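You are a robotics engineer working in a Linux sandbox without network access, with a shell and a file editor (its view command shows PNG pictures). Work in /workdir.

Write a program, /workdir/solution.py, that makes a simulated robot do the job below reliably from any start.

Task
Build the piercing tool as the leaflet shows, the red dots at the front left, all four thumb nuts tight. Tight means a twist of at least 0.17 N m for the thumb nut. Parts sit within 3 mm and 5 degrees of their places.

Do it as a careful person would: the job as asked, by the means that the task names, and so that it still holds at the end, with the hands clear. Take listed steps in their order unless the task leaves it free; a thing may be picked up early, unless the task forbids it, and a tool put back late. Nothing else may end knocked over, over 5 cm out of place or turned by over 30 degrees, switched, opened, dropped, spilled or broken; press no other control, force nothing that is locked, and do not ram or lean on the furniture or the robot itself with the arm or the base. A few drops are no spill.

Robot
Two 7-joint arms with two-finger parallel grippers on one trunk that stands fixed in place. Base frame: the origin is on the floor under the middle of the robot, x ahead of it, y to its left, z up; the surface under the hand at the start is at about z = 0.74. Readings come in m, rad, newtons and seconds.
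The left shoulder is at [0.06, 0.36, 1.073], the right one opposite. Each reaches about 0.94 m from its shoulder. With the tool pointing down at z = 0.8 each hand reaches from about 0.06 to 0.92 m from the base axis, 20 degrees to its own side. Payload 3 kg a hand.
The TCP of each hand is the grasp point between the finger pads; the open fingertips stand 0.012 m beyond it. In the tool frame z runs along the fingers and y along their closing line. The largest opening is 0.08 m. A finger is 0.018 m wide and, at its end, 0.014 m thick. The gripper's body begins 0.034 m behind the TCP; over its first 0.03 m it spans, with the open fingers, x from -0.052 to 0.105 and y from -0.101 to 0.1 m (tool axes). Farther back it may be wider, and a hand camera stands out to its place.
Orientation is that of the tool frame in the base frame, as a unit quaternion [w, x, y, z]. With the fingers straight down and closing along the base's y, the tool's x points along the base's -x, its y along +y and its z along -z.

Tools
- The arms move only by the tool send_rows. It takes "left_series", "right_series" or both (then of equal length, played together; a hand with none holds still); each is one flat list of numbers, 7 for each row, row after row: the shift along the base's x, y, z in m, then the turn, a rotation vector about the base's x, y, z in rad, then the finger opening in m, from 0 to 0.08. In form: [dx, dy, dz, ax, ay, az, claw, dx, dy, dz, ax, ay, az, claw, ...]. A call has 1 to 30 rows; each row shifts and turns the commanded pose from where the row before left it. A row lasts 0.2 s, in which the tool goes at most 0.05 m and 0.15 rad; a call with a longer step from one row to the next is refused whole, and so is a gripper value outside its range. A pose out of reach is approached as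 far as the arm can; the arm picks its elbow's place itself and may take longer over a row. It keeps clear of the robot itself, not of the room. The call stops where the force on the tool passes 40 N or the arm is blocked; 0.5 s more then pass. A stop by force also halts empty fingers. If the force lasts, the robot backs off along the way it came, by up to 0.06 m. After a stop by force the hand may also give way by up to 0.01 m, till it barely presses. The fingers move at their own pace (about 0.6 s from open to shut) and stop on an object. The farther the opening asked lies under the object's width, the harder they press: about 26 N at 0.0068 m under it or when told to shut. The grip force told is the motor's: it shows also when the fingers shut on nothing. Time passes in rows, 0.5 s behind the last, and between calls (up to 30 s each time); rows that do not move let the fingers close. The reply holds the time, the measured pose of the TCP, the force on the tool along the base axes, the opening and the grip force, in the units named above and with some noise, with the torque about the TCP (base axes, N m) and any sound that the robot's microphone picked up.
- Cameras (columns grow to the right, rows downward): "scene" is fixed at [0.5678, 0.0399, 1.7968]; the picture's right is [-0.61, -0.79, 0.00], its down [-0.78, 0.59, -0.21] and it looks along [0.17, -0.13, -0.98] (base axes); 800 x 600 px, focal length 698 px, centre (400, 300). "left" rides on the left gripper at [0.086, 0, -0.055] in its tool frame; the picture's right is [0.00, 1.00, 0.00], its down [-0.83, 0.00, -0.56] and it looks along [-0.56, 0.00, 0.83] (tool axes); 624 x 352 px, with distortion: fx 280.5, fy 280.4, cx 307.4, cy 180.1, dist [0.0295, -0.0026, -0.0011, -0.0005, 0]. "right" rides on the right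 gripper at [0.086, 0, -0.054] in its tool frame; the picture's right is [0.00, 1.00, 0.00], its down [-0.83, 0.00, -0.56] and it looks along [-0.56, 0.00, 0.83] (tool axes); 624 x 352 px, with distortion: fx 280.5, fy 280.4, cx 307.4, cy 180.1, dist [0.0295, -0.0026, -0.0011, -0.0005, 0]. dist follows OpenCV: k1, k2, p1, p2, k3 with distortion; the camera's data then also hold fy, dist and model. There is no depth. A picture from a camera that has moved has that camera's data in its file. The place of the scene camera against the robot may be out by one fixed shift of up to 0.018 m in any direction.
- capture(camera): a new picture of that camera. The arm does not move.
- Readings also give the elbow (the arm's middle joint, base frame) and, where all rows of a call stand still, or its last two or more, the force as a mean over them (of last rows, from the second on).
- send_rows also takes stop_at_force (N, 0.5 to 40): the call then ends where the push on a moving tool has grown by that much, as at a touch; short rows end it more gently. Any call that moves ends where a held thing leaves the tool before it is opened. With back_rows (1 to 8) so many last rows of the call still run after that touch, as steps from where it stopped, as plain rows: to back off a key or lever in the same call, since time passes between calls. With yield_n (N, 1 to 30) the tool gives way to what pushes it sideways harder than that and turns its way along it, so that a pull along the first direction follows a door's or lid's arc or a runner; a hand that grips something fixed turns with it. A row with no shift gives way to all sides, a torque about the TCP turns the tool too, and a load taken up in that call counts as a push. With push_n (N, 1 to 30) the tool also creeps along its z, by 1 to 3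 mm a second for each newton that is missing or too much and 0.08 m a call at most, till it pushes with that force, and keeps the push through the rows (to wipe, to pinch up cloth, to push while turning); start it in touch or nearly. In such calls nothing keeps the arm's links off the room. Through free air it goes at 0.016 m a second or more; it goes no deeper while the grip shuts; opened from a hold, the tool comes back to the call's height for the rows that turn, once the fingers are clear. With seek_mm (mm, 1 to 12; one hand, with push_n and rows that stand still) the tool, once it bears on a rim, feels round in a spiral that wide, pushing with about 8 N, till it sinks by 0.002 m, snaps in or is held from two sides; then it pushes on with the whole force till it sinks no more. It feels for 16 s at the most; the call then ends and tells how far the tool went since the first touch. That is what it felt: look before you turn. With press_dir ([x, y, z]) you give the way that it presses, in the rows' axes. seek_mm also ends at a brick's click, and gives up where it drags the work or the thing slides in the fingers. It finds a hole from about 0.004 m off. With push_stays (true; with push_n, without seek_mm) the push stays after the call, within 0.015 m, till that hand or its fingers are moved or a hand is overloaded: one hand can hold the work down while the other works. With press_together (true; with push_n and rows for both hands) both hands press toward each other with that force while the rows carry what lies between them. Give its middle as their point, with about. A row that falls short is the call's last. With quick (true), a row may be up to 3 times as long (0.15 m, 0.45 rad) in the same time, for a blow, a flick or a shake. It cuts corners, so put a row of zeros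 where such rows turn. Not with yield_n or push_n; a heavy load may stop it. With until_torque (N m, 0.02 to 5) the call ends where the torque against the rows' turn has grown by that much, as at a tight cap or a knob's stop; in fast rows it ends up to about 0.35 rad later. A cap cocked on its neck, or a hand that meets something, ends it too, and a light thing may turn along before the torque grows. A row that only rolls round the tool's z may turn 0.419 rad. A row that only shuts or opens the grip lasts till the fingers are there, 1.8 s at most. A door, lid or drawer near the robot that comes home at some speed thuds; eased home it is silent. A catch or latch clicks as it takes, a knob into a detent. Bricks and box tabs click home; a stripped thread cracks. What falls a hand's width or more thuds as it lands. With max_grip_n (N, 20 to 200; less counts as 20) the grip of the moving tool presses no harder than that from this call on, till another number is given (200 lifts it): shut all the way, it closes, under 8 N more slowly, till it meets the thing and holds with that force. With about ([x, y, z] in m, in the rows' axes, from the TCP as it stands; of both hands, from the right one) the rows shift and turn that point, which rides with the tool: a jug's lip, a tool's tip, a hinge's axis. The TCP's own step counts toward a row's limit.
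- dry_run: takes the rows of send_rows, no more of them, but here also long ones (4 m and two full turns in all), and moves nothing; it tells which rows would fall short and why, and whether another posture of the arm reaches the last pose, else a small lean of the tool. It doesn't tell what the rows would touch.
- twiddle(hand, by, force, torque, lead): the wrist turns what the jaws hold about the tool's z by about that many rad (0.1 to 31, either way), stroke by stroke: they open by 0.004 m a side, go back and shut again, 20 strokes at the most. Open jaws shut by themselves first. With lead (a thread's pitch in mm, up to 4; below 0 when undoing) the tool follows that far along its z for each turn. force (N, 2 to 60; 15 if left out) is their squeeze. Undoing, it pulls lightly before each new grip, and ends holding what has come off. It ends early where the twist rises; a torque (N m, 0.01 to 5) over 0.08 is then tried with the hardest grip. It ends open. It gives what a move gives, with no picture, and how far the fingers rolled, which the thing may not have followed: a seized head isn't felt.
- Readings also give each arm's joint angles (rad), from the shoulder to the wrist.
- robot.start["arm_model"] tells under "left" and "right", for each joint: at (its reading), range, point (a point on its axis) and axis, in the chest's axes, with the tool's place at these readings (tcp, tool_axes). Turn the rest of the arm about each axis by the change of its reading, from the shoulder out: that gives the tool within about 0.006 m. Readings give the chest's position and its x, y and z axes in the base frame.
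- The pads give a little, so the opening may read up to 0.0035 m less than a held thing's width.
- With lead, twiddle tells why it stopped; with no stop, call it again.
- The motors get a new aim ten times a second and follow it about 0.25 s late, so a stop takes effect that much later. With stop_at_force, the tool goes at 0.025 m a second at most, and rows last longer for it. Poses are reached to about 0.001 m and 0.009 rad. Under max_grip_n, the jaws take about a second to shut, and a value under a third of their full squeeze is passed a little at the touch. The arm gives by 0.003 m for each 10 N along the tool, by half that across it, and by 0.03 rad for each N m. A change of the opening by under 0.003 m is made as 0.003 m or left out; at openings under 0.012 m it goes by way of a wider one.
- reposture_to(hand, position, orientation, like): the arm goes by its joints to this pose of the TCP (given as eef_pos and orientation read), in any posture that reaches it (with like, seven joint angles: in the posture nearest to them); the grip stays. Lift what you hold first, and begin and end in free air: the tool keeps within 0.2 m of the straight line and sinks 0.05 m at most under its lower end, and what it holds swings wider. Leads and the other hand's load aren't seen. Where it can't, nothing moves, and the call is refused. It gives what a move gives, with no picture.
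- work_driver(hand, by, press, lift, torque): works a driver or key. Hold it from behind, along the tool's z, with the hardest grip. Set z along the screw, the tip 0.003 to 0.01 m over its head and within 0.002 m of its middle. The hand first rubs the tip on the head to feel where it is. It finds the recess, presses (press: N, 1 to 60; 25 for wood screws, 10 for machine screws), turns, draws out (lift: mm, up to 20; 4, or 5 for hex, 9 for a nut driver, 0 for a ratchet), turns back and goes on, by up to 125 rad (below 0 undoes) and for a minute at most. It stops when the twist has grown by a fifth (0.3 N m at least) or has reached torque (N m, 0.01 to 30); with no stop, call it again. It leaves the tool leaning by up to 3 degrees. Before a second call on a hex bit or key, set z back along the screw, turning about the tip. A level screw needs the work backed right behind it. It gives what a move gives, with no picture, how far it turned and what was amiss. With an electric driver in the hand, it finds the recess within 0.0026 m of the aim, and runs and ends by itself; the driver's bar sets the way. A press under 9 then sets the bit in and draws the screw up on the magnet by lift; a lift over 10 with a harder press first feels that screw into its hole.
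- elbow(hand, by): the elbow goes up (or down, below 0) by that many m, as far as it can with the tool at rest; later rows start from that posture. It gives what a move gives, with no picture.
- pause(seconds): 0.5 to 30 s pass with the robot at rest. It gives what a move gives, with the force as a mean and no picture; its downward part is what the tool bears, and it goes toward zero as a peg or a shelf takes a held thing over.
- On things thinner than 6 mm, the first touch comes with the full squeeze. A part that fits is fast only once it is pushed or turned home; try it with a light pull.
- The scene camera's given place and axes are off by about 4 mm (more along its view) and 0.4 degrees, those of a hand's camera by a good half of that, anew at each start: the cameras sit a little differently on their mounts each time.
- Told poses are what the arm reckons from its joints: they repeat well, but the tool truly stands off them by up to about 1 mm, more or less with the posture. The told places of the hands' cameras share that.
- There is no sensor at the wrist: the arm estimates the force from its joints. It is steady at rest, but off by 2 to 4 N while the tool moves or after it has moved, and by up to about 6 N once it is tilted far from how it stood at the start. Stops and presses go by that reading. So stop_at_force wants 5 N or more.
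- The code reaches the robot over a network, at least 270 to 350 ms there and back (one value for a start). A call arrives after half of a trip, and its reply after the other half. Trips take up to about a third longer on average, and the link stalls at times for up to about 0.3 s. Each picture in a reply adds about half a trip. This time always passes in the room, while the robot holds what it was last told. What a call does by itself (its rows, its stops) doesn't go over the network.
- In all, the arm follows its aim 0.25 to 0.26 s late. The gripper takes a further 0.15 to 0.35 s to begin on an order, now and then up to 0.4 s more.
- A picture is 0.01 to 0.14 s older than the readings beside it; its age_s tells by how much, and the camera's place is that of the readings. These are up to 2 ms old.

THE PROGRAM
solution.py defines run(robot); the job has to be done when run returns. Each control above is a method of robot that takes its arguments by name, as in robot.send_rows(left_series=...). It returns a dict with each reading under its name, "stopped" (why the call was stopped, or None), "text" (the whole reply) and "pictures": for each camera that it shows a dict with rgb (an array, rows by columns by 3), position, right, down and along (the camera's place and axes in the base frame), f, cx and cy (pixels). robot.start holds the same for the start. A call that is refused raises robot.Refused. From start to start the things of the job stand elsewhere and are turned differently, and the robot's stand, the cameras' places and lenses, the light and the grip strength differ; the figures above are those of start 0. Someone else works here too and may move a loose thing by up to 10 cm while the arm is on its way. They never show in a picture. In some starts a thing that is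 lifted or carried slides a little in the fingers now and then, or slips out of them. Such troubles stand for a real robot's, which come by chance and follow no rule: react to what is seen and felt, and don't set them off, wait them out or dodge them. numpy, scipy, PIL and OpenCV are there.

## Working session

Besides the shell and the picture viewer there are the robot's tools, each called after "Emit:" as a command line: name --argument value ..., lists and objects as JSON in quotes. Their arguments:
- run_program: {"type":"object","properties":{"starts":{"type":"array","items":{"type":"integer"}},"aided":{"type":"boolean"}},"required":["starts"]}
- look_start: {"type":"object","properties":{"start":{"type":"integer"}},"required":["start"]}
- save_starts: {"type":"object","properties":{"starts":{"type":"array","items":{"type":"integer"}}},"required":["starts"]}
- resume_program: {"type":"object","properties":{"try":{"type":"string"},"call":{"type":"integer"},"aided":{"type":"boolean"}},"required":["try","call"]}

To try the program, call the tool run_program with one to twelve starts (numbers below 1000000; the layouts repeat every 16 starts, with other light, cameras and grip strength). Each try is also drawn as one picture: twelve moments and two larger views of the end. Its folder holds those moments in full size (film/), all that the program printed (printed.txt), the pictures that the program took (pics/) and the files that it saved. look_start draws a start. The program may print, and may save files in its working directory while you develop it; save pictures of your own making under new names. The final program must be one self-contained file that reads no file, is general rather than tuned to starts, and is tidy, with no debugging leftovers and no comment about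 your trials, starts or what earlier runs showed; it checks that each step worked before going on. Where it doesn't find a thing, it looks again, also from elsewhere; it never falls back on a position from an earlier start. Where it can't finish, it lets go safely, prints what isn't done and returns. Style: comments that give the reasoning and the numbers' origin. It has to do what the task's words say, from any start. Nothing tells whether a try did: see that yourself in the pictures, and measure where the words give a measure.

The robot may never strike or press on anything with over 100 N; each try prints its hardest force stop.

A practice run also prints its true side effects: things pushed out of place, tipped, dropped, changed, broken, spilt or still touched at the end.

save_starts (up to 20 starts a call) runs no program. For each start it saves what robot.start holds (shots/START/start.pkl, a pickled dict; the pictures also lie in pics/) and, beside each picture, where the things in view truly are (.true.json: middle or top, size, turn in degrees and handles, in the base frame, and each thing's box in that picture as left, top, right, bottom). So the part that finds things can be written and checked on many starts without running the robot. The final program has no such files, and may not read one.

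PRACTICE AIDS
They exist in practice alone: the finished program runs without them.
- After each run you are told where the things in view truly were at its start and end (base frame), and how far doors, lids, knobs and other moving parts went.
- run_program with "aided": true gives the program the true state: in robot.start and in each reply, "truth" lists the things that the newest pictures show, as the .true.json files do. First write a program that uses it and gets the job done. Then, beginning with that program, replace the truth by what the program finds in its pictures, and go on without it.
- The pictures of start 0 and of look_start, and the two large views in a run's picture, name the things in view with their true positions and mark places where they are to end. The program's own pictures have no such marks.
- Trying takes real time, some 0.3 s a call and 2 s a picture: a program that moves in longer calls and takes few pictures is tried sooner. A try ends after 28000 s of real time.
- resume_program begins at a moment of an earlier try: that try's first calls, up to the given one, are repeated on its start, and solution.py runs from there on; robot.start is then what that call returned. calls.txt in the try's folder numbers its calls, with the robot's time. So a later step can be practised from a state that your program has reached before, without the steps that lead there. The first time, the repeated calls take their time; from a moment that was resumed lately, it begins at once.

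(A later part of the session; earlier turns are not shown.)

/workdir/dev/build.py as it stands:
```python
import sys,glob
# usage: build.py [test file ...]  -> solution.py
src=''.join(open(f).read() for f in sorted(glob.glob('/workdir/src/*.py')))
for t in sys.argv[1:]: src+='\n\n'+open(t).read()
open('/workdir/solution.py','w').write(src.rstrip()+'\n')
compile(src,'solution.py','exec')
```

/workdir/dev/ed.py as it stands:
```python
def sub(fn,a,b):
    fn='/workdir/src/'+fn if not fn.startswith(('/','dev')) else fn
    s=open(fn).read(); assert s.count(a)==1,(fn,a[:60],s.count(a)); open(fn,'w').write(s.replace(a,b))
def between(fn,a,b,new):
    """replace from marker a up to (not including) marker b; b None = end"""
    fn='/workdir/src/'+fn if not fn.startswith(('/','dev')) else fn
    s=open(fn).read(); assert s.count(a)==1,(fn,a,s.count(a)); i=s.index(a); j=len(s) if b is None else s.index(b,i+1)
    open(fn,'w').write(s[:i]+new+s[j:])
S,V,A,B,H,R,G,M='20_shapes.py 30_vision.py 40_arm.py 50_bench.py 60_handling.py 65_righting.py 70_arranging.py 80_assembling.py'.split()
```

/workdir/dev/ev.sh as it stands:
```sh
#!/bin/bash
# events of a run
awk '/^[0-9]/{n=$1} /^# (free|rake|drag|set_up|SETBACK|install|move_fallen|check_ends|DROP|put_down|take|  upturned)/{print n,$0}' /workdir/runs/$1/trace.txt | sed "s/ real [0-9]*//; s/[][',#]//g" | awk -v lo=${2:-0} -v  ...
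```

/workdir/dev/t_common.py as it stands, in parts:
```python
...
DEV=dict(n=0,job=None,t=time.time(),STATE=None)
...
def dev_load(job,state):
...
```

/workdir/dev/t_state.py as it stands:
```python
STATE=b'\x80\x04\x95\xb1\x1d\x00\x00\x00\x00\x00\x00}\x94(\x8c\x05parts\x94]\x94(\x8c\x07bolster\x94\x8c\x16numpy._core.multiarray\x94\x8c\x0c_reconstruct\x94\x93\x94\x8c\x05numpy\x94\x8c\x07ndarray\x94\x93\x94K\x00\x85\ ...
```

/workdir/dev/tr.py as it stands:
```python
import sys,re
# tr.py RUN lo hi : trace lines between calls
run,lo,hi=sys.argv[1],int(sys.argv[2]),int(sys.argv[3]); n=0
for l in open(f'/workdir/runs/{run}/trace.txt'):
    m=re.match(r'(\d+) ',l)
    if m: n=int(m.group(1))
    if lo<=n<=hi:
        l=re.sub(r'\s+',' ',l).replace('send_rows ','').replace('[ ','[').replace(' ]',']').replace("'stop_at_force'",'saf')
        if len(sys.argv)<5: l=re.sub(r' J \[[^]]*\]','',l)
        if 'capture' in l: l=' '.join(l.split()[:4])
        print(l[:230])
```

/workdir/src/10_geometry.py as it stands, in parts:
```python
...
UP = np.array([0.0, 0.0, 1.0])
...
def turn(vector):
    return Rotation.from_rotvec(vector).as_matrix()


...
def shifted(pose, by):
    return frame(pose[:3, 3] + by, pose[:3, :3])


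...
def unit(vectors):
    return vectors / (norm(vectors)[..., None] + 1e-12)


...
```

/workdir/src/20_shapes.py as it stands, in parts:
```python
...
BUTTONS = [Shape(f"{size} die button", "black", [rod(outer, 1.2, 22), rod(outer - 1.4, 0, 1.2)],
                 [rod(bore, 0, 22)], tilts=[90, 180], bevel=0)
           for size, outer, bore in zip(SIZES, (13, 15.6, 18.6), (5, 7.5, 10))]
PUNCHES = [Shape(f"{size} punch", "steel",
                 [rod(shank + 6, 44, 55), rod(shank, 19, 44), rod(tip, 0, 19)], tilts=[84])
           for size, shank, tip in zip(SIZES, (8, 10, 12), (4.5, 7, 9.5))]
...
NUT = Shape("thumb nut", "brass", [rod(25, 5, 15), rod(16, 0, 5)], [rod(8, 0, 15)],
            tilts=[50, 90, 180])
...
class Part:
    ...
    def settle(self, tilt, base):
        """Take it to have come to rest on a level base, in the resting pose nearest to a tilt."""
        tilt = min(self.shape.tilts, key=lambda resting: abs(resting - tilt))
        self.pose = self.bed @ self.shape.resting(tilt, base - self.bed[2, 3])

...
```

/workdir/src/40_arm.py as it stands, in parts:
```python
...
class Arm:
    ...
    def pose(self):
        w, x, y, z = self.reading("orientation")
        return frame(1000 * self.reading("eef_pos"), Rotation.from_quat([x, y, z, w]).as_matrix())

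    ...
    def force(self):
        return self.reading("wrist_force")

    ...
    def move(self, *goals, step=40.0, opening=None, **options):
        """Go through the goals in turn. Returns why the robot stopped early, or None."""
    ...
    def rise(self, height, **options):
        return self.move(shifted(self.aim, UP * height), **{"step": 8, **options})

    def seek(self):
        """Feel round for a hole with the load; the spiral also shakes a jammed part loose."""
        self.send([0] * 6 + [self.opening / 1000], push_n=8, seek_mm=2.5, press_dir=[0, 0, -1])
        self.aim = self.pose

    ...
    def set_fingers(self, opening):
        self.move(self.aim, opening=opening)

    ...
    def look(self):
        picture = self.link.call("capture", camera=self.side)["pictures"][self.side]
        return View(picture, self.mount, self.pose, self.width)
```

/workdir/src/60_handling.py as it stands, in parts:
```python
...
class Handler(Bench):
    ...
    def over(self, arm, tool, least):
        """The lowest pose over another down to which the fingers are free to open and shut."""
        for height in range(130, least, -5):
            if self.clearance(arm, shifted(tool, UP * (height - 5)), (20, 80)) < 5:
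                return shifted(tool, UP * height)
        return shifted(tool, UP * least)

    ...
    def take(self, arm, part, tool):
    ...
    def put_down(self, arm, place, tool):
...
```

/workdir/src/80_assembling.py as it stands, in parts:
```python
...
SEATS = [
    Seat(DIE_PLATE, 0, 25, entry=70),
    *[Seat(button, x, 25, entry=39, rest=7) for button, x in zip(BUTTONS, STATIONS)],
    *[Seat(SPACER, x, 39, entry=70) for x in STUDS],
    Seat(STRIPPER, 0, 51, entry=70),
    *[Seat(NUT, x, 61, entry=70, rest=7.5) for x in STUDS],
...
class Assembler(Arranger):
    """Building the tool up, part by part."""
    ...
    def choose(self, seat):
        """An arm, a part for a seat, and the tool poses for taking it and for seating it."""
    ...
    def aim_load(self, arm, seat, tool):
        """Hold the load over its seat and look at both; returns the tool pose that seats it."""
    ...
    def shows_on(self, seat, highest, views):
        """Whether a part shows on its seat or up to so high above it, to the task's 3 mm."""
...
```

```bash
cd /workdir && cat src/30_vision.py
```

```text
# ---------------------------------------------------------------- pictures

class Mount:
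    """How a hand camera truly sits, relative to its told place and axes."""

    # The task puts the error at some 2 to 3 mm and a quarter of a degree.
    SPREAD = np.array([3, 3, 3, 0.006, 0.006, 0.006])

    def __init__(self):
        self.error = np.zeros(6)


# Colours as logs of red over green, of blue over green and of brightness, each less the table's
# in the same picture, which takes out light and colour cast. Ranges as measured on the parts.
COLOURS = {
    "blue": ((-0.60, 0.22, -9), (-0.08, 0.70, 9)),
    "brass": ((0.05, -1.20, -9), (0.45, -0.36, 9)),
    "wood": ((0.22, -0.38, -9), (0.45, -0.15, 9)),
    "steel": ((0.045, -0.06, -0.7), (0.16, 0.12, 9)),
    "black": ((0.02, -0.02, -9), (0.18, 0.16, -0.3)),
    "red": ((0.45, -0.80, -9), (9, 0.60, 9)),
}
# The stretch of the table between its front edge and the leaflet, as far as the arms reach.
AREA_LOW, AREA_HIGH = np.array([540.0, -680.0]), np.array([1000.0, 440.0])


def area_grid(step, z):
    x, y = np.meshgrid(*map(np.arange, AREA_LOW, AREA_HIGH, (step, step)), indexing="ij")
    return np.stack([x, y, np.full(x.shape, z)], -1)


def floor_plan(parts):
    """A function that tells how far points lie from the nearest of the parts, seen from above."""
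    free = np.ones(np.flip(AREA_HIGH - AREA_LOW).astype(int), np.uint8)
    for part in parts:
        corners = carry(part.pose, np.vstack(part.shape.hulls))[:, :2] - AREA_LOW
        cv2.fillConvexPoly(free, cv2.convexHull(corners.round().astype(np.int32)), 0)
    distances = cv2.distanceTransform(free, cv2.DIST_L2, 5)

    def distance(points):
        at = (points[..., :2] - AREA_LOW).astype(int).clip(0, np.flip(free.shape) - 1)
        return distances[at[..., 1], at[..., 0]]
    return distance


class View:
    """A picture with all that is needed to lay shapes into it."""

    def __init__(self, picture, mount, tool, opening):
        axes = np.column_stack([picture["right"], picture["down"], picture["along"]])
        self.told = frame(1000 * np.asarray(picture["position"]), turn(turn_vector(axes)))
        self.focal = np.array([picture["f"], picture.get("fy", picture["f"])])
        self.centre = np.array([picture["cx"], picture["cy"]])
        self.distortion = picture.get("dist", np.zeros(5))
        self.mount, self.tool = mount, tool
        self.fingers = [carry(tool, hull_of(solid)) for solid in finger_solids(opening)]
        self.image = cv2.GaussianBlur(picture["rgb"].astype(np.float32) / 255, (0, 0), 0.6)
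        self.tints = None

    @property
    def pose(self):
        return self.told @ frame(self.mount.error[:3], turn(self.mount.error[3:]))

    def project(self, points):
        local = carry(inverse(self.pose), points)
        depth = local[..., 2].clip(1e-3)
        x, y = (local[..., 0] / depth).clip(-2, 2), (local[..., 1] / depth).clip(-2, 2)
        k1, k2, p1, p2, k3 = self.distortion
        square = x * x + y * y
        gain = 1 + square * (k1 + square * (k2 + square * k3))
        bent = np.stack([x * gain + 2 * p1 * x * y + p2 * (square + 2 * x * x),
                         y * gain + 2 * p2 * x * y + p1 * (square + 2 * y * y)], -1)
        return bent * self.focal + self.centre

    def shows(self, points, others=(), blots=()):
        """Which points are in the picture, and behind neither a finger nor one of the others.

        Blots are parts whose whole image is left out, whatever lies before or behind.
        """
        clear = np.zeros(self.image.shape[:2], np.uint8)
        clear[3:-3, 3:-3] = 1
        for hull in self.fingers + [carry(p.pose, hull) for p in blots for hull in p.shape.hulls]:
            hull = hull[carry(inverse(self.pose), hull)[:, 2] > 10]
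            if len(hull):
                pixels = self.project(hull).round().astype(np.int32)
                cv2.fillConvexPoly(clear, cv2.convexHull(pixels), 0)
        pixels = self.project(points).round().astype(int).clip(0, np.flip(clear.shape) - 1)
        shown, eye = clear[pixels[..., 1], pixels[..., 0]] > 0, self.pose[:3, 3]
        if others and shown.any():
            middle = points[shown].mean(0)
            ray, spread = unit(middle - eye), norm(points[shown] - middle).max()
            for other in others:
                if norm(np.cross(other.middle - eye, ray)) < other.shape.radius + spread:
                    local = inverse(other.pose)
                    shown[shown] = ~hidden_by(other.shape.solids, carry(local, points[shown]),
                                              carry(local, eye), 0.8)
        return shown

    @staticmethod
    def sample(image, pixels):
        pixels = np.atleast_3d(pixels.T).T.astype(np.float32)
        return cv2.remap(image, pixels[..., 0], pixels[..., 1], cv2.INTER_LINEAR)

    def brightness(self, points):
        return self.sample(self.image, self.project(points)).mean(-1)

    def has_colour(self, colour, points):
        if self.tints is None:
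            red, green, blue = cv2.split(np.log(cv2.GaussianBlur(self.image, (0, 0), 0.7) + 0.02))
            tints = cv2.merge([red - green, blue - green, green])
            grid = area_grid(6, TABLE)
            table = self.sample(tints, self.project(grid))[self.shows(grid)]
            # Shadows outnumber highlights, so the lit table lies above the median brightness.
            self.tints = tints - np.float32([*np.median(table[:, :2], 0),
                                             np.percentile(table[:, 2], 70)])
        low, high = COLOURS[colour]
        tints = self.sample(self.tints, self.project(points)).reshape(points.shape)
        return ((tints > low) & (tints < high)).all(-1)

    def match(self, part, others, reach):
        """Look across each visible edge of a part, up to reach pixels off, for the picture's edge.

        Returns the points, their trust, the unit normals in the picture, and the offsets in
        pixels and the contrasts of what was found along these.
        """
        edges = part.shape.edges(carry(inverse(part.pose), self.pose[:3, 3]))
        points = carry(part.pose, edges[:, :3])
        shown = self.shows(points, [other for other in others if other is not part])
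        points, edges = points[shown], edges[shown]
        tangents, trust = edges[:, 3:6] @ part.pose[:3, :3].T, edges[:, 6]
        if not len(points):
            return points, trust, np.zeros((0, 2)), np.zeros(0), np.zeros(0)
        pixels = self.project(points)
        ahead = unit(self.project(points + 0.1 * tangents) - pixels)
        normals = ahead[:, ::-1] * (1, -1)
        offsets = np.arange(-reach - 1, reach + 1.01, 0.5)
        line = pixels[:, None] + normals[:, None] * offsets[:, None]
        before, on, after = (self.sample(self.image, line + k * ahead[:, None]) for k in (-1, 0, 1))
        profile = (before + on + after) / 3
        across = norm(profile[:, 2:] - profile[:, :-2])
        # What changes along the edge as well is grain, wear or some other edge that crosses it.
        strength = across - 0.5 * norm(after - before)[:, 1:-1] / 2
        peaks = (across[:, 1:-1] >= across[:, :-2]) & (across[:, 1:-1] > across[:, 2:])
        nearness = np.exp(-0.5 * (offsets[2:-2] / (0.6 * reach)) ** 2)
        best = np.argmax(peaks * strength[:, 1:-1] * nearness, 1)
        rows = np.arange(len(points))
        low, top, high = (across[rows, best + k] for k in range(3))
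        fine = 0.25 * (low - high) / np.minimum(low - 2 * top + high, -1e-9)
        contrasts = peaks[rows, best] * strength[rows, best + 1]
        return points, trust, normals, offsets[best + 2] + fine.clip(-0.25, 0.25), contrasts


GRAIN = 0.012  # contrast from one pixel to the next that a picture's grain seldom passes
# How far a fit may take a part from where it is expected: shifts in mm, then turns in rad.
ON_TABLE = np.array([20, 20, 1e-3, 1e-5, 1e-5, 0.3])


def fit(parts, views, others=(), spread=ON_TABLE, axes=np.eye(3), mounts=(), reaches=(5, 3, 2, 1.5)):
    """Move the parts, and the cameras' mounts if given, until their edges lie on the pictures'.

    Gauss-Newton with Cauchy weights; each round looks for the edges anew and less far off.
    The spread holds along the given axes.
    """
    unknowns = list(parts) + list(mounts)
    spreads = np.concatenate([spread] * len(parts) + [Mount.SPREAD] * len(mounts))
    gone = np.concatenate([np.zeros(6 * len(parts))] + [mount.error for mount in mounts])
    scene = list(dict.fromkeys([*parts, *others]))
    for reach in reaches:
        slopes, misses, weights = [], [], []
        for view, part in itertools.product(views, parts):
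            points, trust, normals, offsets, contrasts = view.match(part, scene, reach)
            camera = view.pose
            local = carry(inverse(camera), points)
            pull = np.column_stack([normals, -(normals * local[:, :2]).sum(1) / local[:, 2]])
            pull *= view.focal[0] / local[:, 2:]  # pixels for each mm that the point moves
            slope = np.zeros((len(points), len(unknowns), 6))
            if view.mount in mounts:
                slope[:, unknowns.index(view.mount)] = -np.hstack([pull, np.cross(local, pull)])
            pull = pull @ camera[:3, :3].T
            slope[:, unknowns.index(part)] = np.hstack(
                [pull @ axes, np.cross(points - part.middle, pull) @ axes])
            slopes.append(slope.reshape(len(points), len(gone)))
            misses.append(offsets)
            weights.append(trust * (contrasts / GRAIN / 3 - 0.2).clip(0, 1))
        slope, miss, weight = np.vstack(slopes) * spreads, np.hstack(misses), np.hstack(weights)
        step = np.zeros(len(gone))
        for scale in np.geomspace(reach / 2, reach / 4, 6):
            weighted = slope.T * weight / (1 + ((miss - slope @ step) / scale) ** 2)
            step = np.linalg.solve(weighted @ slope + np.eye(len(gone)),
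                                   weighted @ miss - gone / spreads)
        step *= spreads
        gone += step
        for unknown, change in zip(unknowns, step.reshape(-1, 6)):
            if unknown in mounts:
                unknown.error = unknown.error + change
            else:
                turned = pivoted(unknown.pose, unknown.middle, axes @ change[3:])
                unknown.pose = shifted(turned, axes @ change[:3])


def support(part, views, others=()):
    """The shares of a part's edges and of its colour that the pictures bear out."""
    others = [other for other in others if other is not part]
    borne, edges, paint = 0, 0, []
    for view in views:
        _, trust, _, offsets, contrasts = view.match(part, others, 2)
        borne += trust @ ((contrasts > GRAIN) & (np.abs(offsets) < 0.8))
        edges += trust.sum()
        # The top face has the truest colour, where the camera looks well onto it.
        towards = unit(carry(inverse(part.pose), view.pose[:3, 3]) - UP * part.shape.top)
        points = carry(part.pose, part.shape.paint if towards[2] > 0.4 else part.shape.core)
        paint.extend(view.has_colour(part.shape.colour, points)[view.shows(points, others)])
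    return borne / (edges + 3), sum(paint) / (len(paint) + 2)


def proposals(shape, rest, views, known, ground=None):
    """Places, best first, where the views agree on a shape's colour in a level cut through it.

    Rest is its pose over the origin; ground is a known part that it may lie on.
    """
    step, upright = 1.5 if shape.round else 3.0, rest[2, 2] > 0.99
    level = carry(rest, UP * (shape.top - 0.6 if upright else shape.height / 2))[2]
    grid = area_grid(step, level)
    shown = [view.shows(grid, blots=[part for part in known if part is not ground])
             for view in views]
    votes = sum(seen & view.has_colour(shape.colour, grid) for view, seen in zip(views, shown))
    evidence = votes / (sum(shown) + 0.3)

    span = np.arange(-shape.radius, shape.radius, 1.0)
    cut = np.array(list(itertools.product(span, span, [level])))
    local = carry(inverse(rest), cut)
    depth = distance_to(shape.solids[:len(shape.solids) if shape.round else 1], local)
    solid = distance_to(shape.holes, local) > 0.8 if upright and shape.holes else True
    inside, around = (cut[chosen][::max(1, chosen.sum() // 60) | 1, :2]
                      for chosen in ((depth < -0.5) & solid, abs(depth - 4) < 0.5))
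    blur = int(shape.width / step) | 1
    cells = np.argwhere(cv2.blur(evidence, (blur, blur)) > 0.15)
    if ground:
        cells = cells[floor_plan([ground])(AREA_LOW + step * cells) < 2]
    yaws = np.arange(-180, 0, 3) if not shape.round else [0] if upright else np.arange(0, 360, 10)
    scored = []
    for yaw in np.array(yaws) * DEG:
        def mean(points):
            at = cells[:, None] + (points @ turn(UP * yaw)[:2, :2].T / step).round().astype(int)
            at = at.clip(0, np.array(evidence.shape) - 1)
            return evidence[at[..., 0], at[..., 1]].mean(1)
        scored.append(np.column_stack([mean(inside) - 0.7 * mean(around), cells,
                                       np.full(len(cells), yaw)]))
    scored = np.vstack(scored)
    while len(scored) and scored[:, 0].max() > 0.15:
        best = scored[scored[:, 0].argmax()]
        yield flat(*(AREA_LOW + step * best[1:3]), 0, best[3])
        scored = scored[step * norm(scored[:, 1:3] - best[1:3]) > 0.8 * shape.width]


def dot_shows(part, views):
    """Whether a plate's red dot, if it has one, shows where its pose puts it."""
    if not part.shape.dot:
        return True
    dot = carry(part.pose, [part.shape.dot])
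    votes = [view.has_colour("red", dot)[0] for view in views if view.shows(dot)[0]]
    return sum(votes) > 0.25 * len(votes)


def chamfer_is_up(button, views, others):
    """Whether a standing die button is upside down. The chamfer that belongs below makes that
    end's outline fall 0.65 mm short of the full radius, as measured from the bore's middle."""
    radius, bore = button.shape.width / 2, button.shape.holes[0][3]
    steps, ring = np.arange(-2.4, 2.4, 0.1), np.array([along(angle) for angle in ALL_ROUND])
    middles = button.middle + [[(x, y, button.shape.height / 2)] for x in steps for y in steps]
    shortfalls, contrasts = [], []
    for view in views:
        outside, inside = (view.brightness(middles + (bore + by) * ring) for by in (0.6, -0.6))
        middle = middles[np.log((outside + 0.02) / (inside + 0.02)).mean(1).argmax(), 0]
        # Only the far rim stands out against the table. Pairs to both sides cancel a shift.
        away = heading(middle - view.pose[:3, 3])
        rays = np.array([along(away + side * angle * DEG)
                         for angle in range(30, 76, 5) for side in (-1, 1)])
        profile = view.brightness(middle + (radius + steps)[:, None, None] * rays)
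        rise = (profile[8:] - profile[:-8]) * view.shows(middle + radius * rays, others)
        shortfalls.extend(-steps[rise.argmax(0) + 4].reshape(-1, 2).mean(1))
        contrasts.extend(rise.max(0).reshape(-1, 2).min(1).clip(1e-4))
    return np.average(shortfalls, weights=np.power(contrasts, 3)) > 0.3


def trial_fits(shape, poses, views, known, far=()):
    """(share of edges, share of colour, part) for a fit from each pose, best first."""
    trials = [Part(shape, pose) for pose in poses]
    for trial in trials:
        fit([trial], views, known, reaches=(*far, 7, 5, 3, 2, 1.5))
    return sorted(((*support(trial, views, known), trial) for trial in trials),
                  key=first, reverse=True)


def sightings(wanted, views, known, tilt, base, ground):
    """(score, part) for whatever looks like one of the wanted parts at that tilt and height."""
    shapes = list(dict.fromkeys(part.shape for part in wanted))
    typical, lying = shapes[len(shapes) // 2], np.sin(tilt) > 0.1
    places = proposals(typical, typical.resting(tilt, base), views, known, ground)
    for place, shape in itertools.product(
            itertools.islice(places, len(wanted) + (3 if typical.round else 1)), shapes):
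        rest = shape.resting(tilt, base)
        if shape.round:
            poses = [place @ flat(0, 0, 0, spin * DEG) @ rest
                     for spin in (range(0, 360, 60) if lying else [0])]
        else:
            # Colour tells a plate's place only roughly: first find its sides, then its ends.
            sides = [place @ flat(0, y, 0) @ rest for y in (0, -8, 8)]
            plate = trial_fits(shape, sides, views, known)[0][2]
            poses = [plate.pose @ flat(x, 0, 0, spin * DEG)
                     for x in range(-21, 22, 7) for spin in ((0, 180) if shape.dot else (0,))]
        for edges, paint, trial in trial_fits(shape, poses, views, known):
            # A lying part shows mostly its flanks, whose edges are faint.
            if (edges > (0.33 if lying else 0.45) and paint > 0.3 and dot_shows(trial, views)
                    and trial.middle[0] > AREA_LOW[0]
                    and not any(part.overlaps(trial) for part in known)):
                yield edges, trial


def search(wanted, views, known, rests, is_clutter):
    """Give the wanted parts, which all look alike but for their size, the best places seen.

    Each of the rests is a tilt, a height and the known part that offers this height, if any.
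    """
    found = [sighting for rest in rests for sighting in sightings(wanted, views, known, *rest)]
    placed = []
    for edges, trial in sorted(found, key=first, reverse=True):
        free = [part for part in wanted if part.shape is trial.shape and part not in placed]
        if free and not (any(part.overlaps(trial) for part in placed) or is_clutter(trial, edges)):
            free[0].pose = trial.pose
            placed.append(free[0])
    return placed
```

```bash
cd /workdir && cat > dev/t_go.py <<'EOF'
def run(robot):
    job=Assembler(robot); k=dev_load(job,STATE); seat=SEATS[k]
    def truth(arm,part): arm.look(); return [(round(x['centre'][2]*1000-776),x['tilt']) for x in DEV['last']['truth'] if x['name']==part.name]
    for F in (11,):
      for dx,dy in [(0,0),(0.8,0),(-0.8,0),(0,0.8),(0,-0.8),(1.6,0),(-1.6,0),(-2.6,0)]:
        arm,part,taking,tool=job.choose(seat); home=part.pose; job.take(arm,part,taking); tool=job.aim_load(arm,seat,tool)
        tool=shifted(tool,tool[:3,:3]@(dx,dy,0)); over=shifted(tool,UP*(seat.entry-seat.z+3)); arm.move(over,step=12); hs=[]
        for o in np.outer((0,1.3,-1.3,2.6,-2.6),tool[:3,0]):
            arm.rise(over[2,3]-arm.aim[2,3]); arm.settle(shifted(over,o),within=0.5)
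            arm.move(shifted(tool,o+UP*5),step=1.5,stop_at_force=F); h=arm.pose[2,3]-tool[2,3]; hs.append((round(float(h),1),arm.force.round(0).tolist(),truth(arm,part)))
            if h<10.5: break
        e=((arm.pose-over)[:3,3]@tool[:3,:3])[:2]+(dx,dy); t2=None
        if h<10.5:
            arm.set_fingers(arm.width+6); t2=truth(arm,part); arm.set_fingers(0)
        arm.rise(20,step=3)
        print(F,(dx,dy),hs,e.round(1),t2)
        job.put_down(arm,home,taking)
DEV['max']=700
EOF
python3 dev/build.py dev/t_common.py dev/t_state.py dev/t_go.py; ls runs | tail -5
```

```text
053_start97
053_start98
053_start99
054_start97
055_start97
```

Emit:
resume_program --try "053_start97" --call 517 --aided true

```text
start 97: the program crashed; ended at 1141 s after 49 calls; force stops 0; side effects: press button medium is still touched; picture: runs/056_start97/film.png
truly, at the start (base frame, m): bolster middle [0.769, -0.139, 0.796], turned -98.0 degrees; die plate middle [0.914, -0.234, 0.747], turned -79.0 degrees; small die button middle [0.799, 0.204, 0.751], turned -110.0 degrees; small punch middle [0.897, 0.12, 0.773], turned -71.0 degrees; medium die button middle [0.779, 0.028, 0.751], turned -67.0 degrees; medium punch middle [0.913, 0.073, 0.773], turned -71.0 degrees; large die button middle [0.795, 0.143, 0.751], turned -108.0 degrees; large punch middle [0.88, 0.167, 0.773], turned -71.0 degrees; spacer middle [0.636, 0.066, 0.746], turned -78.0 degrees; spacer middle [0.695, 0.069, 0.746], turned -72.0 degrees; stripper plate middle [0.788, -0.355, 0.745], turned -76.0 degrees; die spring middle [0.656, 0.237, 0.77], turned -64.0 degrees; die spring middle [0.73, 0.219, 0.77], turned -105.0 degrees; punch holder middle [0.719, -0.5, 0.761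], turned -17.0 degrees; backing plate middle [0.641, -0.363, 0.75], turned -75.0 degrees; thumb nut middle [0.594, -0.089, 0.747], turned -96.0 degrees
truly, at the end (base frame, m): bolster middle [0.705, -0.029, 0.796], turned -88.0 degrees; die plate middle [0.758, 0.005, 0.767], turned -64.0 degrees; small die button middle [0.748, 0.027, 0.776], turned -95.0 degrees; small punch middle [0.86, 0.129, 0.773], turned -71.0 degrees; medium die button middle [0.65, -0.028, 0.799], turned -91.0 degrees; medium punch middle [0.873, 0.081, 0.773], turned -76.0 degrees; large die button middle [0.795, 0.143, 0.751], turned -108.0 degrees; large punch middle [0.85, 0.178, 0.773], turned -77.0 degrees; spacer middle [0.611, 0.07, 0.746], turned -138.0 degrees; spacer middle [0.681, 0.151, 0.746], turned -103.0 degrees; stripper plate middle [0.788, -0.355, 0.745], turned -76.0 degrees; die spring middle [0.656, 0.237, 0.77], turned -64.0 degrees; die spring middle [0.73, 0.219, 0.77], turned -105.0 degrees; punch holder middle [0.719, -0.5, 0.761], turned -17.0 degrees; backing plate middle [0.641, -0.363, 0.75], turned -75.0 degrees; thumb nut middle [0.594, -0.089, 0.747], turned -96.0 degrees
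11 (0, 0) [(9.8, [-1.0, -0.0, 0.0], [(10, 0)])] [-0.8 -0.2] [(10, 0)]
Traceback (most recent call last):
  File "solution.py", line 2136, in run
    arm,part,taking,tool=job.choose(seat); home=part.pose; job.take(arm,part,taking); tool=job.aim_load(arm,seat,tool)
                                                                                           ~~~~~~~~~~~~^^^^^^^^^^^^^^^
  File "solution.py", line 1851, in aim_load
    raise Setback("the tool is not where it was")
<run_path>.Setback: the tool is not where it was
```

```bash
cd /workdir && python3 dev/tr.py 056_start97 10 40 | cut -c1-200; cat dev/tru.py | head -20; python3 dev/tru.py 056_start97 "die plate" 1 50 | cut -c1-160
```

```text
10 1073.7 l 8 [-35.91 -188.34 0.] 0.0 -> [704.8 -26. 887.4] F [-0.2, 2.1, -1.3] w 15.6 27.7 
11 1077.9 l 7 [0. -0. -80.] 0.0 {saf: 15} -> [705.2 -26.4 808.6] F [0.6, -0.3, -1.8] w 15.6 27.9 
12 1077.9 capture l
# measure_grip ['left', ''] real 15 
# support medium die button [0.51 0.33] [705.19 -26.39 788.45] 
# support medium die button [0.12 0.72] [705.19 -26.39 781.78] 
# support medium die button [0.66 0.28] [705.4 -26.62 788.26] 
# grip change [-0.29 0.12 -0.05] [0.07 0.13 -0.] 
# sight_tool [''] real 15 
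# support bolster [0.57 0.59] [705.25 -29.25 740.8] 
13 1079.6 l 1 [-0.46 -0.07 -5.26] 0.0 -> [705.1 -26.5 802.7] F [1.3, -0.8, -2.1] w 15.6 27.9 
14 1080.8 l 1 [0. 0. 0.] 0.0 -> [705.3 -26.4 802.8] F [1.4, -0.9, -2.2] w 15.6 28.2 
15 1081.9 l 1 [-0.55 -0.67 0.34] 0.0 -> [704. -27.4 802.6] F [1.5, -0.4, -2.2] w 15.6 28.6 
16 1083.1 l 1 [0.75 0.33 0.54] 0.0 -> [704.4 -27.1 804.] F [0.8, -0.2, -1.8] w 15.6 27.7 
17 1085.8 l 8 [0. 0. -12.] 0.0 {saf: 11} -> [704.9 -27.9 795.9] F [-0.6, -0.1, 0.5] w 15.6 27.5 stopped in row 8 (left hand): the force on the tool changed by as much as was asked; the commanded pose 
18 1085.8 capture l
19 1087.9 l 1 [0. 0. 0.] 21.6 -> [704.9 -26.7 795.7] F [-0.7, -0.5, 0.6] w 21.7 0.1 
20 1087.9 capture l
21 1090.0 l 1 [0. 0. 0.] 0.0 -> [704.8 -26.8 795.7] F [-1.4, -0.9, 0.4] w 15.6 28.1 
22 1092.3 l 7 [0. 0. 20.] 0.0 -> [704.7 -26.8 816.4] F [-1.0, -1.2, -6.4] w 15.6 28.0 
# put_down ['left', '', ''] real 25 
23 1093.9 l 3 [0. 0. 66.45] 0.0 -> [704.9 -26.5 882.2] F [-1.2, 0.4, -5.5] w 15.6 28.1 
24 1096.4 l 8 [35.41 189.84 0.] 0.0 -> [740. 163.1 882.2] F [-0.6, -1.1, -1.0] w 15.6 28.4 
25 1101.7 l 10 [0. 0. -110.] 0.0 {saf: 15} -> [739.7 162.6 772.3] F [-1.6, 0.3, 0.2] w 15.6 28.2 
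26 1101.7 capture l
# measure_grip ['left', ''] real 32 
# support medium die button [0.23 0.5] [739.94 162.5 752.78] 
# support medium die button [0.16 0.61] [739.94 162.5 745.56] 
# support medium die button [0.13 0.89] [739.89 162.57 751.93] 
# grip change [0. 0. 0.] [0. 0. 0.] 
27 1104.8 l 8 [0. 0. -13.5] 0.0 {saf: 6} -> [740.4 162.3 762.3] F [-4.3, 0.5, 4.4] w 15.6 27.7 
28 1106.8 l 1 [0. 0. 0.] 25.6 -> [740.3 162.4 762.2] F [-2.6, 0.1, -1.5] w 25.5 0.2 
29 1108.5 l 4 [0. 0. 25.] 25.6 -> [740.1 162.7 783.8] F [-0.5, -1.7, -2.9] w 25.5 0.0 
30 1109.8 l 2 [0. 0. 39.15] 25.6 -> [739.5 162.1 822.4] F [0.0, -0.9, 0.3] w 25.5 0.0 
31 1111.4 l 1 [0.35 0.25 0.] 80.0 -> [740.6 162.4 822.4] F [-0.1, -1.3, 1.8] w 79.8 0.1 
32 1113.1 l 2 [0. 0. -20.] 80.0 {saf: 15} -> [740.2 162.7 803.] F [1.0, -2.1, 1.0] w 79.8 0.0 
33 1113.1 capture l
# support medium die button [0.36 0.78] [741.85 161.13 740.] 
# support medium die button [0.29 0.78] [741.32 161.77 740.] 
# support medium die button [0.31 0.67] [741.53 161.46 740.] 
# support medium die button [0.3 0.72] [741.68 161.26 740.] 
# support medium die button [0.35 0.72] [741.32 161.72 740.] 
# support medium die button [0.31 0.78] [741.77 161.33 740.] 
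# support medium die button [0.33 0.83] [742.22 161.2 740.] 
# support medium die button [0.82 0.89] [744.11 157.28 740.] 
# support medium die button [0.85 0.83] [744.1 157.28 740.] 
# support medium die button [0.82 0.89] [744.08 157.27 740.] 
# support medium die button [0.81 0.89] [744.08 157.26 740.] 
# support medium die button [0.85 0.83] [744.11 157.28 740.] 
# support medium die button [0.79 0.89] [744.1 157.27 740.] 
# support medium die button [0.79 0.89] [744.11 157.28 740.] 
# choose ['medium die button'] real 37 
# chose left [744.1 157.28 751.] tilt 0 
# take ['left', 'medium die button', ''] real 38 
34 1115.5 l 1 [0. 0. 20.] 80.0 -> [740. 163.3 822.4] F [-0.2, -0.9, 0.9] w 79.8 0.2 
35 1116.8 l 2 [3.44 -4.91 0.] 80.0 -> [743.8 157.9 823.1] F [0.4, -1.5, -0.4] w 79.8 0.1 
36 1119.0 l 3 [0. 0. -32.] 80.0 {saf: 15} -> [743.7 157.9 790.2] F [-0.4, -1.1, -0.5] w 79.8 0.1 
37 1119.0 capture l
# support medium die button [0.73 0.89] [744.49 157.42 740.] 
38 1121.3 l 1 [0. 0. 0.] 25.6 -> [743.7 157.9 790.5] F [-0.4, -1.2, -0.6] w 25.8 0.1 
39 1124.0 l 9 [0.38 0.14 -30.] 25.6 {saf: 10} -> [744.5 158.1 760.3] F [-0.4, -1.2, 0.4] w 25.8 0.1 
40 1125.5 l 1 [0. 0. 0.] 0.0 -> [744.5 158.1 760.5] F [-0.2, -1.3, 0.4] w 15.6 28.1 
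# tru.py RUN pattern lo hi : true place of things in the looks
import sys,glob,pickle,numpy as np
run,pat,lo,hi=sys.argv[1],sys.argv[2],int(sys.argv[3]),int(sys.argv[4]); last=None
for f in sorted(glob.glob(f'/workdir/runs/{run}/look_*.pkl')):
    n=int(f[-8:-4])
    if lo<=n<=hi:
        t=pickle.load(open(f,'rb'))['truth']
        s=[(x['name'],np.round(np.array(x['centre'])*1000).astype(int).tolist(),x.get('yaw'),x.get('tilt')) for x in t or [] if any(p in x['name'] for p in pat.split(','))]
        if s and s!=last: print(n,s); last=s
4 [('die plate', [705, -29, 772], -88.0, 0)]
26 [('die plate', [758, 5, 767], -64.0, 26)]
```

```bash
cd /workdir && cat > dev/t_go.py <<'EOF'
def run(robot):
    job=Assembler(robot); k=dev_load(job,STATE); seat=SEATS[k]
    def truth(arm,part): arm.look(); return [(round(x['centre'][2]*1000-776),x['tilt']) for x in DEV['last']['truth'] if x['name']==part.name]
    for F in (11,):
      for dx,dy in [(0.8,0),(-0.8,0),(0,0.8),(0,-0.8),(1.6,0),(-1.6,0),(-2.6,0),(0,1.6),(0,-1.6)]:
        arm,part,taking,tool=job.choose(seat); home=part.pose; job.take(arm,part,taking); tool=job.aim_load(arm,seat,tool)
        tool=shifted(tool,tool[:3,:3]@(dx,dy,0)); over=shifted(tool,UP*(seat.entry-seat.z+3)); arm.move(over,step=12); hs=[]
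        for o in np.array([(0,0),(-1,0),(1,0),(0,-1),(0,1),(-2,0),(2,0)])*1.3@tool[:3,:2].T:
            arm.rise(over[2,3]-arm.aim[2,3]); arm.settle(shifted(over,o),within=0.5)
            arm.move(shifted(tool,o+UP*10.3),step=1.5,stop_at_force=F); h=arm.pose[2,3]-tool[2,3]; hs.append((round(float(h),1),((arm.pose-over)[:3,3]@tool[:3,:3]+(dx,dy,0))[:2].round(1).tolist(),round(arm.force[2]),truth(arm,part)))
            if h<12.0: break
        arm.rise(12,step=3)
        print(F,(dx,dy),hs,arm.force[2])
        job.put_down(arm,home,taking)
DEV['max']=700
EOF
python3 dev/build.py dev/t_common.py dev/t_state.py dev/t_go.py
```

```text
(no output)
```

Emit:
resume_program --try "053_start97" --call 517 --aided true

```text
start 97: the program ran to its end; ended at 1833 s after 527 calls; force stops 0; side effects: none; picture: runs/057_start97/film.png
truly, at the start (base frame, m): bolster middle [0.769, -0.139, 0.796], turned -98.0 degrees; die plate middle [0.914, -0.234, 0.747], turned -79.0 degrees; small die button middle [0.799, 0.204, 0.751], turned -110.0 degrees; small punch middle [0.897, 0.12, 0.773], turned -71.0 degrees; medium die button middle [0.779, 0.028, 0.751], turned -67.0 degrees; medium punch middle [0.913, 0.073, 0.773], turned -71.0 degrees; large die button middle [0.795, 0.143, 0.751], turned -108.0 degrees; large punch middle [0.88, 0.167, 0.773], turned -71.0 degrees; spacer middle [0.636, 0.066, 0.746], turned -78.0 degrees; spacer middle [0.695, 0.069, 0.746], turned -72.0 degrees; stripper plate middle [0.788, -0.355, 0.745], turned -76.0 degrees; die spring middle [0.656, 0.237, 0.77], turned -64.0 degrees; die spring middle [0.73, 0.219, 0.77], turned -105.0 degrees; punch holder middle [0.719, -0.5, 0.761], turned -17.0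 degrees; backing plate middle [0.641, -0.363, 0.75], turned -75.0 degrees; thumb nut middle [0.594, -0.089, 0.747], turned -96.0 degrees
truly, at the end (base frame, m): bolster middle [0.705, -0.029, 0.796], turned -88.0 degrees; die plate middle [0.705, -0.029, 0.772], turned -88.0 degrees; small die button middle [0.704, -0.003, 0.776], turned -122.0 degrees; small punch middle [0.86, 0.129, 0.773], turned -71.0 degrees; medium die button middle [0.738, 0.167, 0.751], turned -70.0 degrees; medium punch middle [0.873, 0.081, 0.773], turned -76.0 degrees; large die button middle [0.795, 0.143, 0.751], turned -108.0 degrees; large punch middle [0.85, 0.178, 0.773], turned -77.0 degrees; spacer middle [0.611, 0.07, 0.746], turned -138.0 degrees; spacer middle [0.681, 0.151, 0.746], turned -103.0 degrees; stripper plate middle [0.788, -0.355, 0.745], turned -76.0 degrees; die spring middle [0.73, 0.219, 0.77], turned -105.0 degrees; punch holder middle [0.719, -0.5, 0.761], turned -17.0 degrees; backing plate middle [0.641, -0.363, 0.75], turned -75.0 degrees; thumb nut middle [0.594, -0.089, 0.747], turned -96.0 degrees; thumb nut middle [0.61, -0.02, 0.747], turned -87.0 degrees
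11 (0.8, 0) [(12.4, [0.3, -0.3], 3, [(13, 0)]), (12.0, [0.6, -0.1], 2, [(13, 0)]), (13.6, [1.5, -0.1], 3, [(14, 0)]), (12.4, [-0.0, -1.1], 3, [(13, 0)]), (13.4, [0.4, 2.0], 4, [(14, 0)]), (13.7, [-2.4, 0.2], 5, [(14, 0)]), (13.5, [3.8, -0.1], 6, [(14, 0)])] -0.2
11 (-0.8, 0) [(12.5, [-1.3, 0.0], 4, [(13, 1)]), (12.6, [-2.2, 0.0], 2, [(13, 1)]), (12.4, [-0.8, -0.5], 2, [(13, 1)]), (12.8, [-0.6, -0.8], 5, [(13, 0)]), (13.6, [-1.5, 2.3], 8, [(14, 1)]), (13.6, [-3.9, -0.4], 6, [(14, 1)]), (13.7, [1.6, -0.1], 4, [(14, 1)])] -0.3
11 (0, 0.8) [(14.0, [0.2, 0.8], 4, [(14, 1)]), (12.9, [-1.5, 0.3], 2, [(13, 1)]), (13.8, [0.7, 1.0], 4, [(14, 1)]), (12.5, [-0.8, -0.5], 2, [(13, 1)]), (13.7, [-0.8, 2.0], 4, [(14, 1)]), (14.0, [-3.3, 1.3], 5, [(14, 1)]), (13.8, [2.7, 1.1], 6, [(14, 1)])] -1.9
11 (0, -0.8) [(12.9, [-0.3, -0.4], 3, [(13, 0)]), (12.5, [-0.9, -0.6], 4, [(13, 0)]), (13.8, [1.1, -0.5], 5, [(14, 0)]), (14.1, [-0.0, -1.7], 6, [(14, 1)]), (12.4, [-0.5, 0.0], 6, [(12, 0)]), (14.0, [-3.2, -1.0], 5, [(14, 0)]), (13.8, [2.0, -1.3], 4, [(14, 0)])] -1.7
11 (1.6, 0) [(13.9, [1.2, -0.7], 3, [(14, 0)]), (12.7, [-0.5, -0.1], 1, [(13, 0)]), (13.6, [2.5, -0.2], 6, [(14, 1)]), (13.7, [1.2, -1.4], 5, [(14, 1)]), (13.7, [1.7, 1.2], 5, [(14, 1)]), (12.3, [-0.8, -0.6], 2, [(13, 1)]), (13.7, [3.5, 0.5], 4, [(14, 1)])] -0.7
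11 (-1.6, 0) [(13.1, [-1.9, 0.1], 6, [(13, 1)]), (14.1, [-3.6, 0.2], 6, [(14, 1)]), (12.7, [-0.3, 0.0], 5, [(13, 0)]), (12.9, [-1.2, -1.1], 3, [(13, 0)]), (13.7, [-1.2, 1.9], 3, [(14, 1)]), (14.0, [-5.1, 0.4], 2, [(14, 0)]), (13.9, [0.5, -0.0], 5, [(14, 1)])] -3.0
11 (-2.6, 0) [(13.1, [-2.0, 0.2], 4, [(13, 0)]), (14.3, [-5.1, 0.6], 6, [(14, 0)]), (12.8, [-0.7, -0.3], 5, [(13, 0)]), (14.2, [-2.5, -1.5], 6, [(14, 0)]), (14.1, [-3.0, 1.2], 4, [(14, 0)]), (14.1, [-5.6, 0.1], 4, [(14, 0)]), (12.3, [-1.0, 0.2], 5, [(12, 0)])] -1.9
11 (0, 1.6) [(14.0, [-0.7, 1.5], 7, [(14, 1)]), (14.0, [-1.9, 1.2], 5, [(14, 0)]), (14.0, [0.4, 1.6], 7, [(14, 1)]), (12.9, [-0.3, 0.2], 3, [(13, 1)]), (14.0, [-0.4, 3.6], 5, [(14, 1)]), (13.8, [-2.9, 1.6], 4, [(14, 1)]), (13.9, [1.6, 1.5], 7, [(14, 0)])] -1.2
11 (0, -1.6) [(14.0, [-0.1, -1.7], 6, [(14, 0)]), (12.6, [-1.7, -1.0], 4, [(13, 1)]), (13.8, [1.6, -1.4], 6, [(14, 0)]), (14.0, [-0.5, -2.2], 5, [(14, 0)]), (13.8, [-0.0, -0.3], 2, [(14, 1)]), (12.7, [-1.9, -1.0], 4, [(13, 1)]), (13.9, [1.5, -1.0], 5, [(14, 1)])] -1.2
```

```bash
cd /workdir && cat > /tmp/e.py <<'EOF'
exec(open('dev/ed.py').read())
between(M,'''    @staticmethod
    def draw_upright''','''    def shows_on(''','''    @staticmethod
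    def probe(arm, over, offsets, depth, force):
        """Push the load straight down at offsets along and across the pads. Returns the first
        shift at which it sinks by the depth, or None."""
        for shift in np.dot(offsets, [np.cross(over[:3, 1], UP), over[:3, 1]]):
            arm.rise(over[2, 3] - arm.aim[2, 3])
            arm.settle(shifted(over, shift), within=0.6)
            arm.move(shifted(over, shift - (depth + 6) * UP), step=2, stop_at_force=force)
            if over[2, 3] - arm.pose[2, 3] > depth:
                return shift
        return None

    def draw_upright(self, arm, over):
        """A punch that leant in its stand leans between the pads too, by too little to be seen.
        Its tip, which has 1.5 mm of play or more, feels for the hole, whose wall then rights it."""
        shift = self.probe(arm, over, [(3, 0), (-3, 0), (6, 0), (-6, 0)], depth=9, force=6)
        if shift is not None:
            inside = shifted(over, -15 * UP)
            arm.move(shifted(inside, -3 * unit(shift)), step=1, stop_at_force=10)
            arm.move(inside, step=1)

    def lower(self, arm, seat, tool):
        """Lower the load until it rests; True if that is as deep as it should be."""
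        def height():
            return arm.pose[2, 3] - tool[2, 3] - seat.rest

        def under_hand():
            return shifted(tool, (arm.pose - tool)[:3, 3] * (1, 1, 0))

        # A thread catches higher or lower, by its turn. A punch can only stick 5 mm up or more.
        slack = 3.3 if seat.shape in (NUT, *PUNCHES) else 2
        over = shifted(tool, UP * (seat.entry - seat.z + 3))
        arm.move(shifted(over, UP * 4), step=12)
        if seat.shape in BUTTONS:
            # Rubbing over the rim could swivel it in the fingers. Its chamfer finds the hole from
            # 1.1 mm off, and once it is 2.5 mm deep it stays there.
            offsets = 1.3 * np.array([(0, 0), (-1, 0), (1, 0), (0, -1), (0, 1), (-2, 0), (2, 0)])
            if self.probe(arm, over, offsets, depth=5.5, force=12) is None:
                return False
            tool, slack = under_hand(), 5
        else:
            arm.settle(over, within=0.6)
        for _ in range(2):
            arm.move(shifted(tool, UP * (seat.rest - 3)), step=2, stop_at_force=6)
            if height() < 1.2:
                break
            if seat.shape in PUNCHES and arm.pose[2, 3] > over[2, 3] - 12:
                self.draw_upright(arm, over)
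                continue
            arm.seek()
            tool = under_hand()
            if height() < slack:
                break
        return height() < slack and arm.loaded

''')
EOF
python3 /tmp/e.py; python3 - <<'EOF'
import numpy as np
# sign check: tool x vs cross(tool y, UP)
T=np.diag([-1.,1,-1]); print(np.cross(T[:,1],[0,0,1]),T[:,0])
EOF
bash dev/ev.sh 053_start96 1300 1500 | cut -c1-170 | head -60
```

```text
[1. 0. 0.] [-1.  0.  0.]
1325  install punch holder
1325  free punch holder
1325  rake punch holder
1326  drag right punch holder  
1343  free punch holder
1343  rake punch holder
1344  drag right punch holder  
1361  free punch holder
1361  rake punch holder
1362  drag right punch holder  
1378  free punch holder
1378  drag right punch holder  
1395  free punch holder
1395  rake punch holder
1396  drag right punch holder  
1413  free punch holder
1413  drag right punch holder  
1430  free punch holder
1430  rake punch holder
1431  drag right punch holder  
1447  free punch holder
1447  drag right punch holder  
1464  free punch holder
1464  rake punch holder
1465  drag right punch holder  
1481  free punch holder
1481  drag right punch holder  
1498  SETBACK no hand can bring the punch holder to its seat
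```

```bash
cd /workdir && cat > /tmp/e.py <<'EOF'
exec(open('dev/ed.py').read())
sub(M,'[(0, 0), (-1, 0), (1, 0), (0, -1), (0, 1), (-2, 0), (2, 0)]','[(0, 0), (1, 0), (-1, 0), (0, 1), (0, -1), (2, 0), (-2, 0)]')
EOF
python3 /tmp/e.py; python3 dev/tru.py 053_start96 "holder,bolster" 1290 1500 | cut -c1-160; cat dev/lib.py | head -60; cat dev/mkstate.py; cat dev/p1.py | head -30
```

```text
1290 [('bolster', [698, -47, 796], -90.0, 0), ('punch holder', [771, -151, 761], -96.0, 0)]
1343 [('bolster', [698, -47, 796], -90.0, 0), ('punch holder', [794, -133, 761], -96.0, 0)]
1361 [('bolster', [698, -47, 796], -90.0, 0), ('punch holder', [789, -105, 761], -96.0, 0)]
1378 [('bolster', [698, -47, 796], -90.0, 0), ('punch holder', [794, -76, 761], -96.0, 0)]
1395 [('bolster', [698, -47, 796], -90.0, 0), ('punch holder', [791, -105, 761], -96.0, 0)]
1413 [('bolster', [698, -47, 796], -90.0, 0), ('punch holder', [796, -77, 761], -95.0, 0)]
1430 [('bolster', [698, -47, 796], -90.0, 0), ('punch holder', [791, -108, 761], -96.0, 0)]
1447 [('bolster', [698, -47, 796], -90.0, 0), ('punch holder', [796, -79, 761], -96.0, 0)]
1464 [('bolster', [698, -47, 796], -90.0, 0), ('punch holder', [791, -108, 761], -96.0, 0)]
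1481 [('bolster', [698, -47, 796], -90.0, 0), ('punch holder', [797, -80, 761], -95.0, 0)]
1498 [('bolster', [698, -47, 796], -90.0, 0), ('punch holder', [791, -109, 761], -96.0, 0)]
import glob,pickle,time,sys,os
exec(''.join(open(f).read() for f in sorted(glob.glob('/workdir/src/*.py'))))
exec(open('/workdir/dev/t_common.py').read().replace('\ndev_install()\n','\n'))
def draw(v,parts,others=None,sc=2,reach=2,crop=None):
    im=cv2.resize((v.image*255).astype(np.uint8)[...,::-1],None,fx=sc,fy=sc,interpolation=cv2.INTER_CUBIC)
    box=[]
    for p in parts:
        pts,tr,n,off,ok=v.match(p,others or parts,reach); ok=ok>GRAIN
        if not len(pts): continue
        uv=v.project(pts); box.append(uv)
        for q,o,k in zip(uv,off,ok):
            cv2.circle(im,tuple(np.round((q+0.5)*sc-0.5).astype(int)),1 if sc>2 else 0,(0,255,0) if k and abs(o)<0.7 else (255,0,255),-1)
    if crop and box:
        b=np.vstack(box); a=np.clip((b.min(0)-crop)*sc,0,None).astype(int); e=((b.max(0)+crop)*sc).astype(int); im=im[a[1]:e[1],a[0]:e[0]]
    return np.ascontiguousarray(im[::-1,::-1])
def sheet(ims,fn='/workdir/v/a.png',W=1900):
    rows=[];cur=[];w=0
    for im in ims:
        im=im[:,:W]
        if w+im.shape[1]>W and cur: rows.append(cur);cur=[];w=0
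        cur.append(im);w+=im.shape[1]
    rows.append(cur); out=[]; W=max(sum(i.shape[1] for i in r) for r in rows)
    for r in rows:
        H=max(i.shape[0] for i in r); o=np.zeros((H,W,3),np.uint8); x=0
        for i in r: o[:i.shape[0],x:x+i.shape[1]]=i; x+=i.shape[1]
        out.append(o)
    cv2.imwrite(fn,np.vstack(out))
class FakeRobot:
    class Refused(Exception): pass
    def __init__(s): s.start=pickle.load(open('/workdir/shots/0/start.pkl','rb'))
def load_look(f,M=None):
    d=pickle.load(open(f,'rb')); job=Assembler(FakeRobot()); dev_load(job,d['state']); arm=getattr(job,d['side'])
    v=View(d['pic'],M[d['side']] if M else arm.mount,d['tool'],d['width']); v.d=d; v.n=d['n']; v.job=job; v.arm=arm; v.parts=job.parts
    q=Rotation.from_matrix(d['tool'][:3,:3]).as_quat()
    arm.link.readings={**arm.link.readings,d['side']+'_eef_pos':d['tool'][:3,3]/1000,d['side']+'_orientation':[q[3],*q[:3]],d['side']+'_gripper_width':d['width']/1000}
    arm.aim=arm.pose
    if arm.load: arm.load.pose=d['tool']@arm.grip
    return v
def load_looks(run,lo=0,hi=10**9,M=None):
    return [load_look(f,M) for f in sorted(glob.glob(f'/workdir/runs/{run}/look_*.pkl')) if lo<=int(f[-8:-4])<=hi]
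import sys,pickle,glob
d=f'/workdir/runs/{sys.argv[1]}/'
import os
n=int(sys.argv[2])
st=pickle.load(open(d+'look_%04d.pkl'%n,'rb'))['state'] if os.path.exists(d+'look_%04d.pkl'%n) and len(sys.argv)<4 else open(d+'state_%04d.pkl'%n,'rb').read()
s=pickle.loads(st)
if not s.get('first'):
    s['first']=pickle.loads(open(sorted(glob.glob(d+'state_0*.pkl'))[0],'rb').read())['parts']
open('/workdir/dev/t_state.py','w').write('STATE='+repr(pickle.dumps(s))+'\n')
L=open(d+'calls.txt').read().strip().split('\n'); print('calls',len(L),L[-1],'built',s['built'],'missing',[m[0] for m in s['missing']])
exec(open('/workdir/dev/lib.py').read())
def load_state(run,n):
    job=Assembler(FakeRobot()); k=dev_load(job,open(f'/workdir/runs/{run}/state_%04d.pkl'%n,'rb').read()); return job,k
if __name__=='__main__':
  for run,n in (('041_start66',1554),('041_start68',554),('041_start69',413)):
    job,k=load_state(run,n); seat=SEATS[k]; part=job.loose(seat.shape)[0]; arm=job.right
    print(run,seat.name,part.pose[:3,3],heading(part.pose[:3,0])/DEG,'bolster',job.bolster.pose[:3,3],heading(job.bolster.pose[:3,0])/DEG)
    place=job.place_of(seat)
    for tilt in (0,14,20):
      for end in (0,np.pi):
        for nm,pose in (('from',part.pose),('to',place)):
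            tool=grip_axes_over(carry(pose,(0,0,TIP_HEIGHT[part.shape])),heading(pose[:3,0])+end,tilt*DEG)
            print(tilt,round(end/DEG),nm,'spare',round(arm.spare_reach(tool),1),'roll',round(arm.posture(tool)[2]/DEG),'gap',round(job.clearance(arm,tool,part.shape.width+SLACK,[part]),1),end=' | ')
        print()
```

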